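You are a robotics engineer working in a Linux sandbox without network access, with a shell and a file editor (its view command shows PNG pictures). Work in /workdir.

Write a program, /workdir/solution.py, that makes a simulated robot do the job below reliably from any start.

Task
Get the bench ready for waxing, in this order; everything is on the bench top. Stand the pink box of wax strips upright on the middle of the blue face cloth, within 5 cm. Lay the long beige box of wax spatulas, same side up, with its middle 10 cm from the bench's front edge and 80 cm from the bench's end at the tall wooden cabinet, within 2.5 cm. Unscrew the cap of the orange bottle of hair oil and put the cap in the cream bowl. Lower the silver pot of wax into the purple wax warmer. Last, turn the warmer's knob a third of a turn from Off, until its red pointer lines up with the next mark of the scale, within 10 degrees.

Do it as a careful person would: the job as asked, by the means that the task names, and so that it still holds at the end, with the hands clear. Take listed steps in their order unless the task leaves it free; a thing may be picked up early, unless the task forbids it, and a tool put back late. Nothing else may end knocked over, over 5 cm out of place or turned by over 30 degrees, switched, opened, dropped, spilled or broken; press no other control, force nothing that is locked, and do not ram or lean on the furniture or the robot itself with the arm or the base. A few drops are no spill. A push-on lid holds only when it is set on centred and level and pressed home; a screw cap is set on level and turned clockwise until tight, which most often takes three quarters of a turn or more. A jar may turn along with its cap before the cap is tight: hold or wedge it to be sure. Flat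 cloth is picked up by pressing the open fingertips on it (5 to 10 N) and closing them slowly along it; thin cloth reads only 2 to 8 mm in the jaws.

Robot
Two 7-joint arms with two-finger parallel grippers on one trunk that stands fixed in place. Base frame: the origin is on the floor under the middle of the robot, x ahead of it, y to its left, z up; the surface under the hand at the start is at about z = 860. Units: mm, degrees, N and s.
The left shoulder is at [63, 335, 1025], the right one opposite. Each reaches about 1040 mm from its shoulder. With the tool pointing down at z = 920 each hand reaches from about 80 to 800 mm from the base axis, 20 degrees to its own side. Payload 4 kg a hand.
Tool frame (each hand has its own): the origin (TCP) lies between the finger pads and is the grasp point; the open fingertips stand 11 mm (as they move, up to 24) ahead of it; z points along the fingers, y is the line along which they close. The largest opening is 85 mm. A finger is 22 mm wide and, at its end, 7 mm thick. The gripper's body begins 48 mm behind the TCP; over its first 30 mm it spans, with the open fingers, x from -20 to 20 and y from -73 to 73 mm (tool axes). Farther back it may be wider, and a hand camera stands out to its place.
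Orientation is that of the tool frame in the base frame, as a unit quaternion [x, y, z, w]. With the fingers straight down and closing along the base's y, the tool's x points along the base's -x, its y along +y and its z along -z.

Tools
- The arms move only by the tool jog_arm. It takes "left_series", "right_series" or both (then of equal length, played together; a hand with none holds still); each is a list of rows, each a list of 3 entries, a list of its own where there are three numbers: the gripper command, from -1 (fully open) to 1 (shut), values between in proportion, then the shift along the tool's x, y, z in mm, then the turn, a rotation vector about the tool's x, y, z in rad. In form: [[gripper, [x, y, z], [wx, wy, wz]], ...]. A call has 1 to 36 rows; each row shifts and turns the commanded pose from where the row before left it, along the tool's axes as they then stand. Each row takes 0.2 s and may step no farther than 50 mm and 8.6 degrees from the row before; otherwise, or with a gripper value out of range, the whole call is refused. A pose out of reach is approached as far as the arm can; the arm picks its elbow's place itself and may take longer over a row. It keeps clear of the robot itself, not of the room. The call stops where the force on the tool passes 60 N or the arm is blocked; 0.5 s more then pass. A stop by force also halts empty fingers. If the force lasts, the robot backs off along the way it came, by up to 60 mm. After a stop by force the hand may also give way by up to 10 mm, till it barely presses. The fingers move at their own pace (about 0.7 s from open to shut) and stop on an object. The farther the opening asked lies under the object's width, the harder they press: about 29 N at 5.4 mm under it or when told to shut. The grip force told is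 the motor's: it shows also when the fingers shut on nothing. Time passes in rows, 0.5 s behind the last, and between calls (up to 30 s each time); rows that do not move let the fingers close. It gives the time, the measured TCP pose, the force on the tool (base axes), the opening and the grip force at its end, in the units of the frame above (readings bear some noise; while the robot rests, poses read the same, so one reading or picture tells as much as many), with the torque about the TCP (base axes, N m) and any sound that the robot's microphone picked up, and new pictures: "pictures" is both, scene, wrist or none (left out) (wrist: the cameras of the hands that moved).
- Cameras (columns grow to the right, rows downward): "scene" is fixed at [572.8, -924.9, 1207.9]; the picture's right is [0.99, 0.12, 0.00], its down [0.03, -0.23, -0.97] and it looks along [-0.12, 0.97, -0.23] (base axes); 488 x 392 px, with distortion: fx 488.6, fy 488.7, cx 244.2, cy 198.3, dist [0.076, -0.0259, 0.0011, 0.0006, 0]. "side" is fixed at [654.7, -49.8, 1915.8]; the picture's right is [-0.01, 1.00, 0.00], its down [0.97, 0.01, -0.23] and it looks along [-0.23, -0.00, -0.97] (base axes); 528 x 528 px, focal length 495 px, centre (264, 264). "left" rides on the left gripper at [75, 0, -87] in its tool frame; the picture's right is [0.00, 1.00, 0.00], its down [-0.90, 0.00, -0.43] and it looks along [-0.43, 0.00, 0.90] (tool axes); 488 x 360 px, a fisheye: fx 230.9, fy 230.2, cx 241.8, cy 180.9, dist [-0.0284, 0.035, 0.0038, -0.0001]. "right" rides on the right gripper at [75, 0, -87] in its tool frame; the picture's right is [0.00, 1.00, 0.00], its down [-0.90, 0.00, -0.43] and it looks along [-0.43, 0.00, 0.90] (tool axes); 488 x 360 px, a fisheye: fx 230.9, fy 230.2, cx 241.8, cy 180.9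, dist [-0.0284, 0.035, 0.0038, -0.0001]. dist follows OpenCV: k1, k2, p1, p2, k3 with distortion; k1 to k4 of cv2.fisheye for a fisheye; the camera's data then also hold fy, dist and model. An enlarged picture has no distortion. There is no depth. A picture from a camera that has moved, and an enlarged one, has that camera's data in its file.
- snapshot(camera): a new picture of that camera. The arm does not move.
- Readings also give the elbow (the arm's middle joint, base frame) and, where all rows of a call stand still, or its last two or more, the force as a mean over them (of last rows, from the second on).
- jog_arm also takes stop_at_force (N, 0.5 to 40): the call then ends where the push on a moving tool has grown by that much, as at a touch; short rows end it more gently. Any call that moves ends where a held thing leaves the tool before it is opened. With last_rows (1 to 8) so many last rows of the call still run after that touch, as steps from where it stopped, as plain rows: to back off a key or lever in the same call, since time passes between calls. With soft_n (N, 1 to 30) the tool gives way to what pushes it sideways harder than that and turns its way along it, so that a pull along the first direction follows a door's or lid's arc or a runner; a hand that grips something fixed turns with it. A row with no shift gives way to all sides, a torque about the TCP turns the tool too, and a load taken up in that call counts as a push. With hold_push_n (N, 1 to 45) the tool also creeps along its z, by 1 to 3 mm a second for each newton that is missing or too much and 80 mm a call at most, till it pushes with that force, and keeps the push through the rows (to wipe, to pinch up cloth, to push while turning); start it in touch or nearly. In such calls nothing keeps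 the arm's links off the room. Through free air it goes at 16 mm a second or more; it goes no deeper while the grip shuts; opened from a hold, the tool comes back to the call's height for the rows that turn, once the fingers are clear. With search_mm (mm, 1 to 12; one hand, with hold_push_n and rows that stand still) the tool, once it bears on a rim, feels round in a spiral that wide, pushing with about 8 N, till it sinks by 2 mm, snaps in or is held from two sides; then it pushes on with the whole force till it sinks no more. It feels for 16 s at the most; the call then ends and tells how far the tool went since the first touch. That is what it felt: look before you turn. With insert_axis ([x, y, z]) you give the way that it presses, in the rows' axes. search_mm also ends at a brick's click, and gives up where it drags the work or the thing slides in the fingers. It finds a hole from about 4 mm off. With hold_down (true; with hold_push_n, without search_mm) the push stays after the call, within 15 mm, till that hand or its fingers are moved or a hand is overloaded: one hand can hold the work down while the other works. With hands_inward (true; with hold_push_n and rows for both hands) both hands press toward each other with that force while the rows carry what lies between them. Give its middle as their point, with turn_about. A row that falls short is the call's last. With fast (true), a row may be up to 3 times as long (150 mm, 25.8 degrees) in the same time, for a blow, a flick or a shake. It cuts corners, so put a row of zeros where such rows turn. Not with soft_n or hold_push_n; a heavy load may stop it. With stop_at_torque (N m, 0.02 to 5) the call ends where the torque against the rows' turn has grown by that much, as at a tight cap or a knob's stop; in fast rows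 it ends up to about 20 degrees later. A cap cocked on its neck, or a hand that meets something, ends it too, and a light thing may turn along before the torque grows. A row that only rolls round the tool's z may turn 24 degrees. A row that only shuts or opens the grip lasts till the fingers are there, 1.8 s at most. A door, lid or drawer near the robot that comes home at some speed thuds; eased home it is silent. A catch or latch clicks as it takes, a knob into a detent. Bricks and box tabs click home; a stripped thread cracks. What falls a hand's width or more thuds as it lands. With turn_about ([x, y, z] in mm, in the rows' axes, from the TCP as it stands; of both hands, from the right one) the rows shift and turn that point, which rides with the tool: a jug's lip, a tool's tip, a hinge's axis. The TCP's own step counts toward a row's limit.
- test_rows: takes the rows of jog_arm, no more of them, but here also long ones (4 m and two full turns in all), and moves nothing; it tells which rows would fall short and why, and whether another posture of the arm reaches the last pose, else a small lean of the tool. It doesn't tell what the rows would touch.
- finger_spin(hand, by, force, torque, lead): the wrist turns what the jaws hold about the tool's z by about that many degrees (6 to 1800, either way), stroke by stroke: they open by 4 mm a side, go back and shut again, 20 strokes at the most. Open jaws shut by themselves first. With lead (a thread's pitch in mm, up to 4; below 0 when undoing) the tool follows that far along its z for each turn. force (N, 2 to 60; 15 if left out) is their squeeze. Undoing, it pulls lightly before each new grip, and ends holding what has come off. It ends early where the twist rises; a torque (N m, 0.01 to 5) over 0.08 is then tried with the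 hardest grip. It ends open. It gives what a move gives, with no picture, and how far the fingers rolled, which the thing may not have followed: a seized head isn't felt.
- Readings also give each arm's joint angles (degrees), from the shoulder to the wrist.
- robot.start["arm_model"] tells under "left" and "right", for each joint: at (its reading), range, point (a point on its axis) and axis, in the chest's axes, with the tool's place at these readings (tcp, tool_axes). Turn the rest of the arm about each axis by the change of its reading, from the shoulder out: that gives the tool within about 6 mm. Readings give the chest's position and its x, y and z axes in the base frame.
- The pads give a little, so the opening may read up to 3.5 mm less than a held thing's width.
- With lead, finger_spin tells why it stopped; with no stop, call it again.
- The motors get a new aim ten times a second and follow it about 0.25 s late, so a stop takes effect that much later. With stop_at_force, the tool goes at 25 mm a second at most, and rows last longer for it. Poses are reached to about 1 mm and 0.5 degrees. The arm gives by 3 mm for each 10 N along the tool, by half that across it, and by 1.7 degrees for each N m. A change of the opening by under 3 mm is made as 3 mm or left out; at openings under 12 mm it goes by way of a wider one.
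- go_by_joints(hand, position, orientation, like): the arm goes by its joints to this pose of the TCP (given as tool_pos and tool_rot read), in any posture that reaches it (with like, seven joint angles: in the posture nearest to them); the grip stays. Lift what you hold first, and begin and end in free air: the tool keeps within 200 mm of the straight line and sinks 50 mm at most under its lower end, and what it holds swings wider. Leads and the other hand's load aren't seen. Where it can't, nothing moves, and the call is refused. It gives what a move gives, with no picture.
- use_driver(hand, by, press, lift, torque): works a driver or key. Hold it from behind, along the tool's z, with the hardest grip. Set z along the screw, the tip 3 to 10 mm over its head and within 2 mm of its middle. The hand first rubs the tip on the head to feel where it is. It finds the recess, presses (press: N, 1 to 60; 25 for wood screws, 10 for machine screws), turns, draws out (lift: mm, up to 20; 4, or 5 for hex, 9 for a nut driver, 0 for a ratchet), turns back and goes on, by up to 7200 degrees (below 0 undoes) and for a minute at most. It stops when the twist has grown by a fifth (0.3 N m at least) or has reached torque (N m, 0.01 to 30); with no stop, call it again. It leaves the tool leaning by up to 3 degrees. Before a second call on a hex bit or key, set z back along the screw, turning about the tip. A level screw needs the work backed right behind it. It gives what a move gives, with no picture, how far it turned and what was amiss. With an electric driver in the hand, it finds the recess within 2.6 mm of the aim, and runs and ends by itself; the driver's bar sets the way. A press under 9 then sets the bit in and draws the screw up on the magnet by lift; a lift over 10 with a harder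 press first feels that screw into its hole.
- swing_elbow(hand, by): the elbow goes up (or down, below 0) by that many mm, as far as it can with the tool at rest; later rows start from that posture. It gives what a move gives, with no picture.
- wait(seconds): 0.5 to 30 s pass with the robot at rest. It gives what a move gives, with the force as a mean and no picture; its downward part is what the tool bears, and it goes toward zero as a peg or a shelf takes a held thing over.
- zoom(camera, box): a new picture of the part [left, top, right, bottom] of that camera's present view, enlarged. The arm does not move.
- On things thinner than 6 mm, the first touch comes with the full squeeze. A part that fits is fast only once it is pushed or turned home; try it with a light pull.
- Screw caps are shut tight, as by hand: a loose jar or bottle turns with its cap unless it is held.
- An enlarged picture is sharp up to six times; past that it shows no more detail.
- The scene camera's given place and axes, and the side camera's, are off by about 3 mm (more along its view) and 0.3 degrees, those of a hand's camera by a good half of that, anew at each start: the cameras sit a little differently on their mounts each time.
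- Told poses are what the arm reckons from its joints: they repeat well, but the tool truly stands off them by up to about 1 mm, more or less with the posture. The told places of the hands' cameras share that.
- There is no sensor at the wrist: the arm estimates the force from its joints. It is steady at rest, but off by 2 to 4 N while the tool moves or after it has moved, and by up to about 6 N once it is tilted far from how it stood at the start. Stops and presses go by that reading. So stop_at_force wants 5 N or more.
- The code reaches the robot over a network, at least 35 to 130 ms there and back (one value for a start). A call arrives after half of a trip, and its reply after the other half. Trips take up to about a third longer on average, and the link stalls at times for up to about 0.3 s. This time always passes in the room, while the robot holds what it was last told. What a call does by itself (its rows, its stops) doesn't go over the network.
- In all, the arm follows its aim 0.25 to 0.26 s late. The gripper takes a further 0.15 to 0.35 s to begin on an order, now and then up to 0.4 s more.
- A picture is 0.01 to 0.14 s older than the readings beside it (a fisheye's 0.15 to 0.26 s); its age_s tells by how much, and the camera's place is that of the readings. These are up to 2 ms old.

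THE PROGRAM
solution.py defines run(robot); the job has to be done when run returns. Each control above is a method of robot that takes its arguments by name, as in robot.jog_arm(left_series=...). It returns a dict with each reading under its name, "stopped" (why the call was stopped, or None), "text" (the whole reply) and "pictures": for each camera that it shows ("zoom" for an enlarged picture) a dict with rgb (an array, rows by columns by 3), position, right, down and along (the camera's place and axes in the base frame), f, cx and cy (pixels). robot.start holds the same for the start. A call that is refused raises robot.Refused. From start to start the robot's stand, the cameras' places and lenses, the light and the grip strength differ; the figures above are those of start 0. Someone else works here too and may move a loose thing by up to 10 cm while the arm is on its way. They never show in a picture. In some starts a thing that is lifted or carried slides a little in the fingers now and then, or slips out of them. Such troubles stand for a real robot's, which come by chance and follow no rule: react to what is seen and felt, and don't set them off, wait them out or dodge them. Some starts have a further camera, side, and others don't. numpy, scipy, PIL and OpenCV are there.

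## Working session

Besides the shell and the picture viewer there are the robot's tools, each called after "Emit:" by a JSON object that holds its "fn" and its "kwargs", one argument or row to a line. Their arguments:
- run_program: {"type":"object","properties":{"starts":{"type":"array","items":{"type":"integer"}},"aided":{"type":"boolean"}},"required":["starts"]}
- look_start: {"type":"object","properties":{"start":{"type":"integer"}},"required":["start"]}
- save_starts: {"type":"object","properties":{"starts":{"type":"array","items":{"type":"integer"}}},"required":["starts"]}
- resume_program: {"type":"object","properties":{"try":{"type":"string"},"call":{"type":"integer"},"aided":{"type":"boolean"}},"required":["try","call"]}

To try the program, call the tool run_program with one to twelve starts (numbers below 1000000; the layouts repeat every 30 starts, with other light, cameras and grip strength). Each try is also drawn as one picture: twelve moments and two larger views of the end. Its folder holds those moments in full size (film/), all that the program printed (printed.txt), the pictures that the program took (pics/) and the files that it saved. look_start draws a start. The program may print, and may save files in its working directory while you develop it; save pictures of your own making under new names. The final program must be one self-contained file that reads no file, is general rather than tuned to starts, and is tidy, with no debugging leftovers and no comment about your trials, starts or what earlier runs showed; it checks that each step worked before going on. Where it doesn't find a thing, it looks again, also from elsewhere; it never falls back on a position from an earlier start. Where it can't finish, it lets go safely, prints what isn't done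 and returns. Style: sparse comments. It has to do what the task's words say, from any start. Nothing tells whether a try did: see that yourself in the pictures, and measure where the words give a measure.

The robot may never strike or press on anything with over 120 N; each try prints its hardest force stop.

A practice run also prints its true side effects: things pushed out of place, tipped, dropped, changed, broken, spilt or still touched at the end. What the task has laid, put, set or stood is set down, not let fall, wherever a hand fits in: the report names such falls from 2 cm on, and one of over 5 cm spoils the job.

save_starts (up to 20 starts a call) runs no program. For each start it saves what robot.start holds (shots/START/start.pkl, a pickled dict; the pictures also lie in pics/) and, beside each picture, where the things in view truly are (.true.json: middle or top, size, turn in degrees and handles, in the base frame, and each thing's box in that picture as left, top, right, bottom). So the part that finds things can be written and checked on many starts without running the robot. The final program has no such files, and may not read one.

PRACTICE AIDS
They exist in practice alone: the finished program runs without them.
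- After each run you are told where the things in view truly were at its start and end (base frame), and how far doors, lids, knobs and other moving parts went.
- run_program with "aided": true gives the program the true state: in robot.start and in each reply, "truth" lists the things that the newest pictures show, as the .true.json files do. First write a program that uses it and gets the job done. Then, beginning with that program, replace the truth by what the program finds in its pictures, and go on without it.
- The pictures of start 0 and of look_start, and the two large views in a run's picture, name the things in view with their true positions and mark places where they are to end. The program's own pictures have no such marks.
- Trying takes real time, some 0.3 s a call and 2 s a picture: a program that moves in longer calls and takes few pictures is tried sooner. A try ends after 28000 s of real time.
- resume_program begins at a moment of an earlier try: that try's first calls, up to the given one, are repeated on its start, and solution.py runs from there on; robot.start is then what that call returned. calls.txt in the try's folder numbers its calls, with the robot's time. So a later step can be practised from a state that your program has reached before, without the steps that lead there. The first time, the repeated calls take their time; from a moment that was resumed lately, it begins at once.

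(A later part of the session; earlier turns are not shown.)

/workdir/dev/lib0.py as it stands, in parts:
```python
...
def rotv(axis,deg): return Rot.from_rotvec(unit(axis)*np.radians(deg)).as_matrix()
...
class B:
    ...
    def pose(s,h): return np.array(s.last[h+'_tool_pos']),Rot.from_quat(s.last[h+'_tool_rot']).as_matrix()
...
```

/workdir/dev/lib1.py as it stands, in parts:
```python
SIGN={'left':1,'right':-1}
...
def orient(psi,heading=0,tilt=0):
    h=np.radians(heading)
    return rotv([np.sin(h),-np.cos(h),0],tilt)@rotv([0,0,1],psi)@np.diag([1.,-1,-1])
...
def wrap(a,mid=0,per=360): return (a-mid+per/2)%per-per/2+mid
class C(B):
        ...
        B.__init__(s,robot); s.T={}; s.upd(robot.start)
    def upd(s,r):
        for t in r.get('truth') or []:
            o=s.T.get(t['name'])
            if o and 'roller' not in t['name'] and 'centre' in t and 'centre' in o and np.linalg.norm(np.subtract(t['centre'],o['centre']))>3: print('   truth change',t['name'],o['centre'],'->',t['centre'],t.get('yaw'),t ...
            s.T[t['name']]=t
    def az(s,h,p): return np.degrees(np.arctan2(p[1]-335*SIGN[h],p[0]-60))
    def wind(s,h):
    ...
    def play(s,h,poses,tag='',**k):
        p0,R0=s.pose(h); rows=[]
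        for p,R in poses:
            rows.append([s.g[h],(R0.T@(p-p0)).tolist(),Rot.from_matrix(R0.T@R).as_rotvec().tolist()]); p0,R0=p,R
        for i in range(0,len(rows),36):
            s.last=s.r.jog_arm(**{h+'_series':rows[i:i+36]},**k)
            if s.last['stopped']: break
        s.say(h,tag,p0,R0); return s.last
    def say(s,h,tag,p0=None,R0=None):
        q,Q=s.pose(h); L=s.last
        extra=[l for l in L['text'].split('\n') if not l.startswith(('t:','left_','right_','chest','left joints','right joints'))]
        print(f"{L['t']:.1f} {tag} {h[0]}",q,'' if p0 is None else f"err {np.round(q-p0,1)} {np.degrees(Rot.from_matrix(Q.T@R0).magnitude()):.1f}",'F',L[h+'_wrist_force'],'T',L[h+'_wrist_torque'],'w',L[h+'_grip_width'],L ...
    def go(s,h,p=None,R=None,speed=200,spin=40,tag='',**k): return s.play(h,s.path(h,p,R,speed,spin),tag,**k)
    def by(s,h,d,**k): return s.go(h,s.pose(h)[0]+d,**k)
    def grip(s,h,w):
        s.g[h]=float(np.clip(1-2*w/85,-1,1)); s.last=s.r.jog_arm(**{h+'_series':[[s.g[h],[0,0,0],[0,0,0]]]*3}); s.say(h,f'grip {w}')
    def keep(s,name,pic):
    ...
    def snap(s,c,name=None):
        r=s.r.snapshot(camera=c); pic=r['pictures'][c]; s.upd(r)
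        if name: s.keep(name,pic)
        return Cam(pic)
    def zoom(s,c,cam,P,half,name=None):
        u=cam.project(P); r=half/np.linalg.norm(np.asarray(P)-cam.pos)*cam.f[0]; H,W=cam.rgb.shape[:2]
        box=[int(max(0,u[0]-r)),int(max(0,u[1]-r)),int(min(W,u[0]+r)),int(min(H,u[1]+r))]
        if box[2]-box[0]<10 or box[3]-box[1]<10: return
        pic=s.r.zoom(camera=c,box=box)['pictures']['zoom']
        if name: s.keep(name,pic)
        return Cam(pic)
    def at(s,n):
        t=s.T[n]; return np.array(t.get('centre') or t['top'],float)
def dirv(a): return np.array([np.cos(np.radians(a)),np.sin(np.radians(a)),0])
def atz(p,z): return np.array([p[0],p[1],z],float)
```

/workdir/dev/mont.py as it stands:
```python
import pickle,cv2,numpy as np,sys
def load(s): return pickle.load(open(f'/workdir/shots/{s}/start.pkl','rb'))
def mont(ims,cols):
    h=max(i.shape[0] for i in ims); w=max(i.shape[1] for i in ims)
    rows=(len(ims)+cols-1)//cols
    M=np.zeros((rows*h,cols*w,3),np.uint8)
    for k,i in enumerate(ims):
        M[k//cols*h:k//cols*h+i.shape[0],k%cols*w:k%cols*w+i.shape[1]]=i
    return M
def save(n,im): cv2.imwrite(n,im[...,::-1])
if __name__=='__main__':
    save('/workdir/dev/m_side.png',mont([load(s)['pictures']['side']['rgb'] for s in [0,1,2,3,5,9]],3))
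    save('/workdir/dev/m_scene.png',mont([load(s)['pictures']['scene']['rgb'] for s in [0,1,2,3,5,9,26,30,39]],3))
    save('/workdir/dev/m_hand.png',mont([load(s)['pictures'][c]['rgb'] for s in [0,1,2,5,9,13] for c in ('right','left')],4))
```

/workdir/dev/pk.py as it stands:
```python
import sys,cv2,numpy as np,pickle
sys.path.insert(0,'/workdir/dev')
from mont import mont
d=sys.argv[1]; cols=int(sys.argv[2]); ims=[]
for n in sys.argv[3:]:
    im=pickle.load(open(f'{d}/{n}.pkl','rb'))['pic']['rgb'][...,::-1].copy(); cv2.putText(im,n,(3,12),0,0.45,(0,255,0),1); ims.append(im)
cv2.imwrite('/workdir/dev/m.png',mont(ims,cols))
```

View /workdir/dev/m.png

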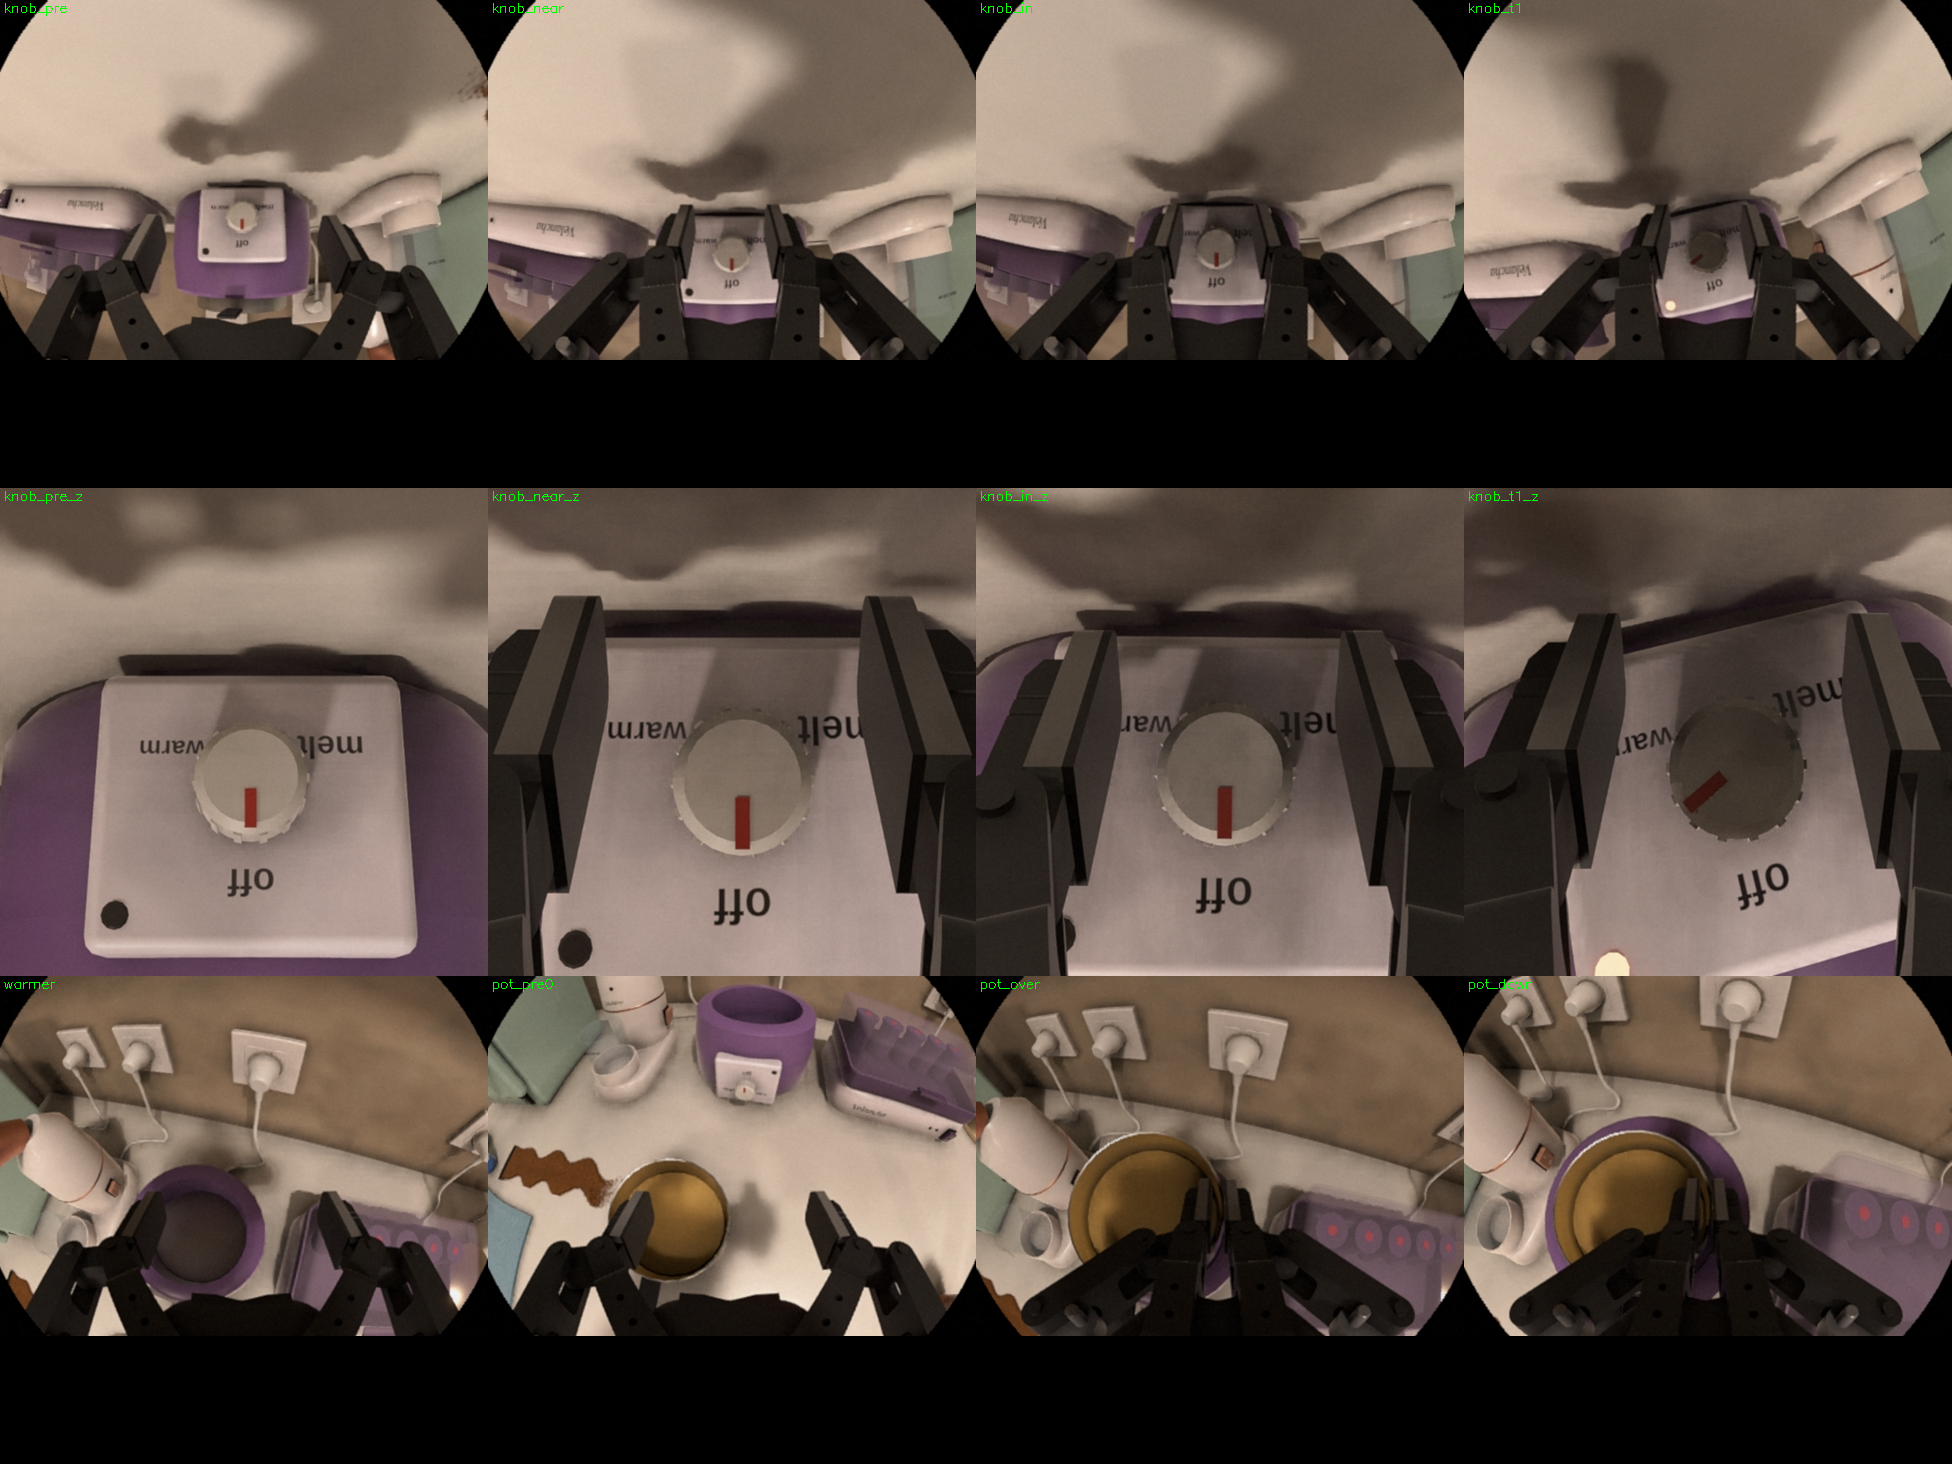

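```bash
cd /workdir; python3 dev/pk.py runs/005_start1 4 surveyL surveyR cloth strips_hover0 strips_down strips_carried spat_hover0 spat_held spat_set bowl cap_hover0 hold_pre0 hold_in cap_held cap_up bowl_low
```

```text
(no output)
```

View /workdir/dev/m.png

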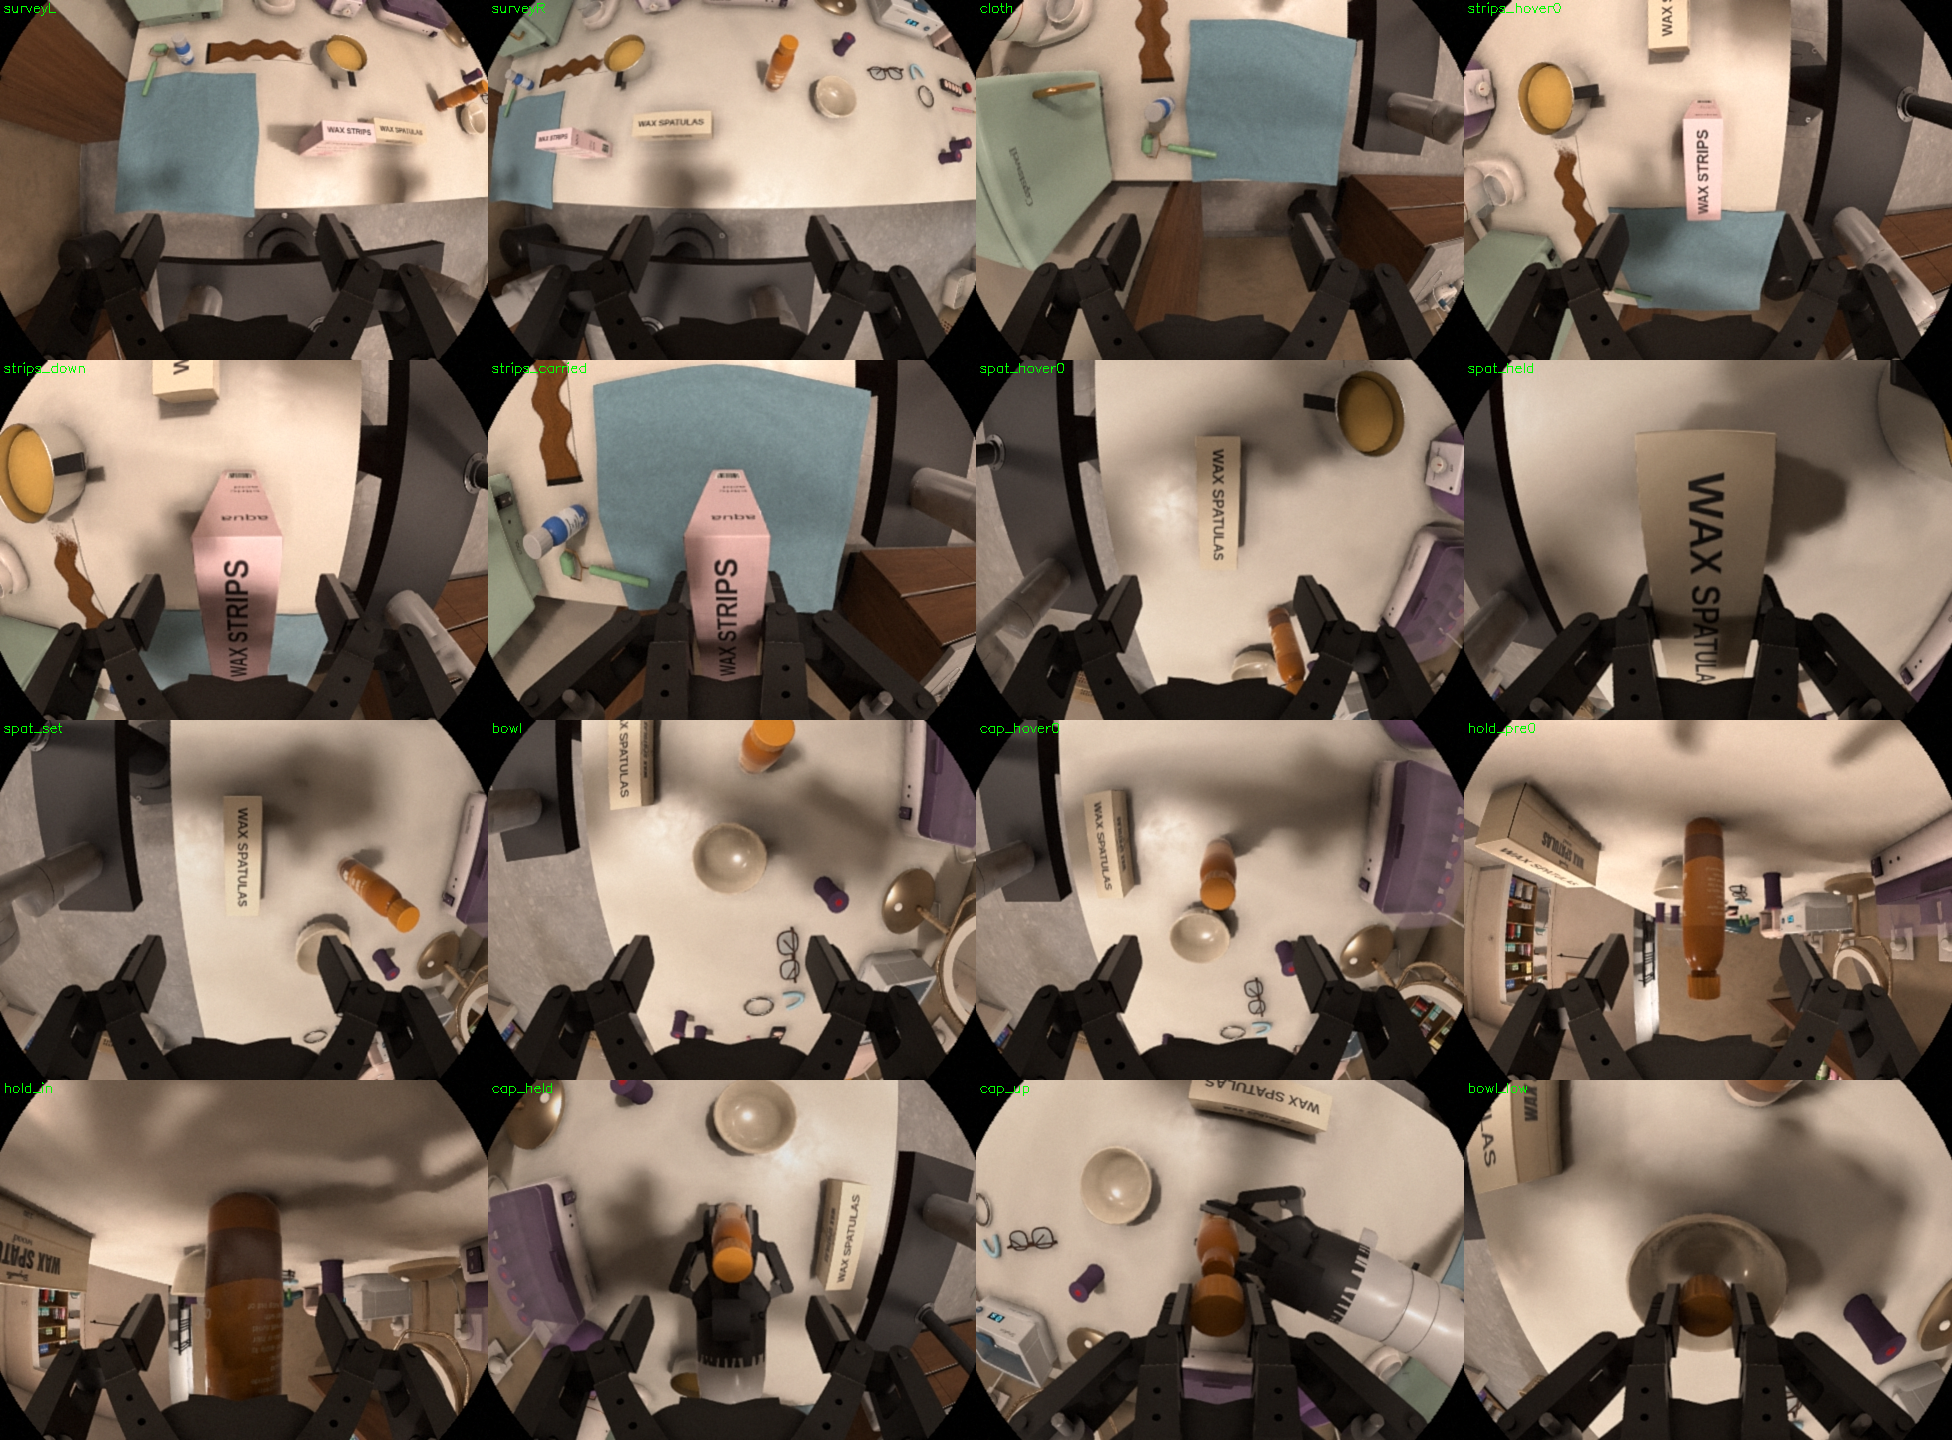

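```bash
cd /workdir; python3 - <<'E'
s=open('dev/lib1.py').read()
a=s.index("    def upd(s,r):"); b=s.index("    def az(s")
s=s[:a]+'''    held=None
    def upd(s,r):
        for t in r.get('truth') or []:
            n=t['name']
            if n=='wax warmer' and 'top' not in t: t=dict(t,top=(np.array(t['centre'])+3*dirv(t['yaw']+90)+[0,0,9]).tolist()); t.pop('centre')
            o=s.T.get(n)
            if s.held and s.held[1]==n:
                p,R=s.pose(s.held[0]); print('   held',n,np.round(R.T@(t['centre']-p),0),t.get('yaw'),t.get('tilt'))
            elif o and 'roller' not in n and 'centre' in t and 'centre' in o and np.linalg.norm(np.subtract(t['centre'],o['centre']))>4: print('   CHANGE',n,o['centre'],'->',t['centre'],t.get('yaw'),t.get('tilt'))
            s.T[n]=t
'''+s[b:]
s=s.replace("        s.say(h,tag,p0,R0); return s.last","        s.say(h,tag,p0,R0); s.upd(s.last); return s.last")
s=s.replace("[0,0,0],[0,0,0]]]*3}); s.say(h,f'grip {w}')","[0,0,0],[0,0,0]]]}); s.say(h,f'grip {w}')")
s=s.replace("'J',np.round(L[h+'_joint angles']).astype(int),","'J',np.round(L[h+'_joint angles']).astype(int),'KEYS' if 0 else '',")
open('dev/lib1.py','w').write(s)
E
cat > dev/e2.py <<'E'
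np.set_printoptions(suppress=True)
def run(robot):
    b=C(robot); L,Rr='left','right'
    for h in(L,Rr): b.go(h,[380,230*SIGN[h],1200],orient(0,0,36),speed=240,spin=40,tag='survey')
    b.snap(L,'surveyL'); b.snap(Rr,'surveyR')
    off=b.at('grooming bench front')-[345,-470,860]
    b.T.setdefault('lather bowl',{'centre':list(off+[450,-450,883])})
    def hover(h,name,z,mid,tag):
        for i in range(3):
            c=b.at(name); R=orient(wrap(b.T[name]['yaw'],mid,180))
            b.go(h,atz(c,z),R,tag='hover'); b.snap(h,f'{tag}_hover{i}')
            if np.linalg.norm(b.at(name)-c)<4: return c,R
    def strips():
        cl=b.at('face cloth')
        b.go(L,atz(cl+[100,30,0],1180),orient(-90),tag='cloth'); b.snap(L,'cloth')
        c,R=hover(L,'wax strips box',1090,-90,'strips')
        b.go(L,atz(c,990),speed=100,tag='down'); b.snap(L,'strips_down')
        b.grip(L,0); b.held=(L,'wax strips box'); b.by(L,[0,0,25],speed=60,tag='lift'); b.snap(L,'strips_held')
        b.go(L,atz(cl,1015),speed=120,tag='carry'); b.snap(L,'strips_carried')
        b.go(L,atz(cl,985),speed=25,stop_at_force=6,tag='set'); b.held=None; b.grip(L,85); b.by(L,[0,0,110],tag='up'); b.snap(L,'strips_set')
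    def spat():
        c,R=hover(Rr,'wax spatulas box',1060,90,'spat')
        b.go(Rr,atz(c,895),speed=120,tag='down'); b.snap(Rr,'spat_down')
        b.grip(Rr,0); b.held=(Rr,'wax spatulas box'); b.by(Rr,[0,0,25],speed=60,tag='lift')
        g=off+[320,-300,0]
        b.go(Rr,atz(g,920),orient(90),speed=120,tag='carry'); b.snap(Rr,'spat_carried')
        b.go(Rr,atz(g,885),speed=25,stop_at_force=6,tag='set'); b.held=None; b.grip(Rr,85); b.by(Rr,[0,0,200],tag='up'); b.snap(Rr,'spat_set')
    def cap():
        b.go(Rr,atz(b.at('lather bowl'),1100),orient(90),tag='bowl'); b.snap(Rr,'bowl')
        c=b.at('hair oil bottle'); b.go(Rr,atz(c+[0,-70,0],1170),orient(-90),tag='aside'); b.snap(Rr,'bottle_above')
        R=orient(90,-90,55)
        for i in range(3):
            c=b.at('hair oil bottle'); p=atz(c,922)
            b.go(L,p-R[:,2]*110+[0,0,150],R,tag='pre'); b.go(L,p-R[:,2]*110,R,tag='pre'); b.snap(L,f'hold_pre{i}')
            if np.linalg.norm(b.at('hair oil bottle')-c)<4: break
        b.go(L,p,R,speed=80,tag='in'); b.snap(L,'hold_in'); b.grip(L,0)
        b.g[Rr]=-0.2; b.go(Rr,atz(c,1080),orient(-90),tag='hover'); cam=b.snap(Rr,'cap_held'); b.zoom(Rr,cam,atz(c,1020),35,'cap_held_z')
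        b.go(Rr,atz(c,1030),orient(-90),speed=60,tag='down')
        for i in range(3):
            b.last=robot.finger_spin(hand=Rr,by=-900,force=25,torque=1.5,lead=-3); b.say(Rr,'spin'); b.say(L,'holder'); print({k:v for k,v in b.last.items() if not k.startswith(('left','right','chest','text','truth'))})
            if b.last['right_finger_force']>5: break
        b.g[Rr]=1; b.held=(Rr,'hair oil bottle cap')
        b.by(Rr,[0,0,35],speed=40,tag='liftcap'); b.snap(Rr,'cap_up')
        w=b.at('lather bowl'); b.go(Rr,atz(w,1070),orient(90),speed=120,tag='tobowl'); b.snap(Rr,'bowl_held'); w=b.at('lather bowl')
        b.go(Rr,atz(w,915),speed=120,tag='down'); b.snap(Rr,'bowl_low'); b.go(Rr,atz(w,875),speed=25,stop_at_force=6,tag='set'); b.held=None
        b.grip(Rr,36); b.by(Rr,[0,0,60],speed=100); b.g[Rr]=-1; b.go(Rr,atz(w,1110)); b.snap(Rr,'bowl_done')
        b.grip(L,85); b.go(L,p-R[:,2]*110,R,speed=120,tag='out'); b.snap(L,'bottle_open'); b.by(L,[0,0,150]); b.go(L,[380,300,1200],orient(0,0,36),tag='park')
    def pot():
        wm=b.at('wax warmer'); TILT=50
        def rimpose(c,a,z):
            R=orient(a,a,TILT); low=atz(c+dirv(a-90)*46,z-14)
            return low-R@np.array([-11,0,22.5]),R
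        p,R=rimpose(wm,15,978)
        b.go(Rr,p+[0,0,90]+dirv(105)*46-dirv(15)*30,R,tag='warmer'); cam=b.snap(Rr,'warmer'); b.zoom(Rr,cam,atz(wm,960),95,'warmer_z')
        for i in range(3):
            c=b.at('wax pot'); mid=c+dirv(b.T['wax pot']['yaw']+90)*17
            p,R=rimpose(mid,10,918)
            b.go(Rr,p+[0,0,150],R,tag='pre'); b.go(Rr,p+[0,0,60]-dirv(10)*40,R,tag='pre'); cam=b.snap(Rr,f'pot_pre{i}'); b.zoom(Rr,cam,atz(c,918),85,f'pot_pre{i}_z')
            if np.linalg.norm(b.at('wax pot')-c)<4: break
        b.g[Rr]=1-2*26/85; b.go(Rr,p+[0,0,30],R,speed=60,tag='near'); b.go(Rr,p,R,speed=60,tag='in'); b.snap(Rr,'pot_in'); b.grip(Rr,0); b.held=(Rr,'wax pot')
        b.by(Rr,[0,0,20],speed=40,tag='lift'); b.snap(Rr,'pot_held')
        b.by(Rr,[0,0,105],speed=80,tag='lift')
        p,R=rimpose(wm,15,978)
        b.go(Rr,p+[0,0,62],R,speed=100,tag='carry'); cam=b.snap(Rr,'pot_over'); b.zoom(Rr,cam,atz(wm,990),95,'pot_over_z'); b.snap(L,'pot_over_L')
        d=atz(b.at('wax warmer')-b.at('wax pot')-dirv(b.T['wax pot']['yaw']+90)*17,0); print('fix',d)
        if np.linalg.norm(d)>30: return
        p=p+d; b.go(Rr,p+[0,0,50],R,speed=40,tag='align')
        b.go(Rr,p-[0,0,8],R,speed=25,stop_at_force=6,tag='lower'); b.snap(Rr,'pot_down'); b.held=None
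        b.grip(Rr,20); b.by(Rr,[0,0,30],speed=80); b.g[Rr]=-1; b.by(Rr,dirv(105)*46-dirv(15)*30+[0,0,60],speed=80); cam=b.snap(Rr,'pot_done'); print(b.T['wax pot'])
    def knob():
        k=b.at('wax warmer')-[94,0,25]; R=orient(180,0,42)
        b.go(Rr,k+[-120,0,220],R,tag='knobhigh'); b.snap(Rr,'knob_high')
        b.go(Rr,k+[-70,0,40],R,tag='knobpre'); cam=b.snap(Rr,'knob_pre'); b.zoom(Rr,cam,k,50,'knob_pre_z')
        b.g[Rr]=1-2*42/85; k=b.at('wax warmer dial'); p=k+[-18.5,0,9]
        b.go(Rr,p+[-25,0,0],R,speed=50); cam=b.snap(Rr,'knob_near'); b.zoom(Rr,cam,k,50,'knob_near_z')
        b.go(Rr,p,R,speed=25,stop_at_force=6,tag='knobin')
        def turn(a0,a1):
            n=int(np.ceil(abs(a1-a0)/5))
            b.play(Rr,[(k+rotv([1,0,0],a)@(p-k),rotv([1,0,0],a)@R) for a in np.linspace(a0,a1,n+1)[1:]],tag=f'turn {a1}')
        a=0
        for i in range(3):
            turn(a,-25); b.grip(Rr,18); turn(-25,15); a=15; b.grip(Rr,38); cam=b.snap(Rr,f'knob_t{i}'); b.zoom(Rr,cam,k,40,f'knob_t{i}_z'); print('DIAL',b.T['wax warmer dial']['now'],b.T['wax warmer dial']['centre'])
        turn(a,0); b.by(Rr,[-40,0,20],speed=60); cam=b.snap(Rr,'knob_end'); b.zoom(Rr,cam,k,50,'knob_end_z')
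    for f in(strips,spat,cap,pot,knob):
        try: f()
        except Exception as e: print('EXC',f.__name__,repr(e)); return
E
cat dev/lib0.py dev/lib1.py dev/e2.py > solution.py
```

```text
(no output)
```

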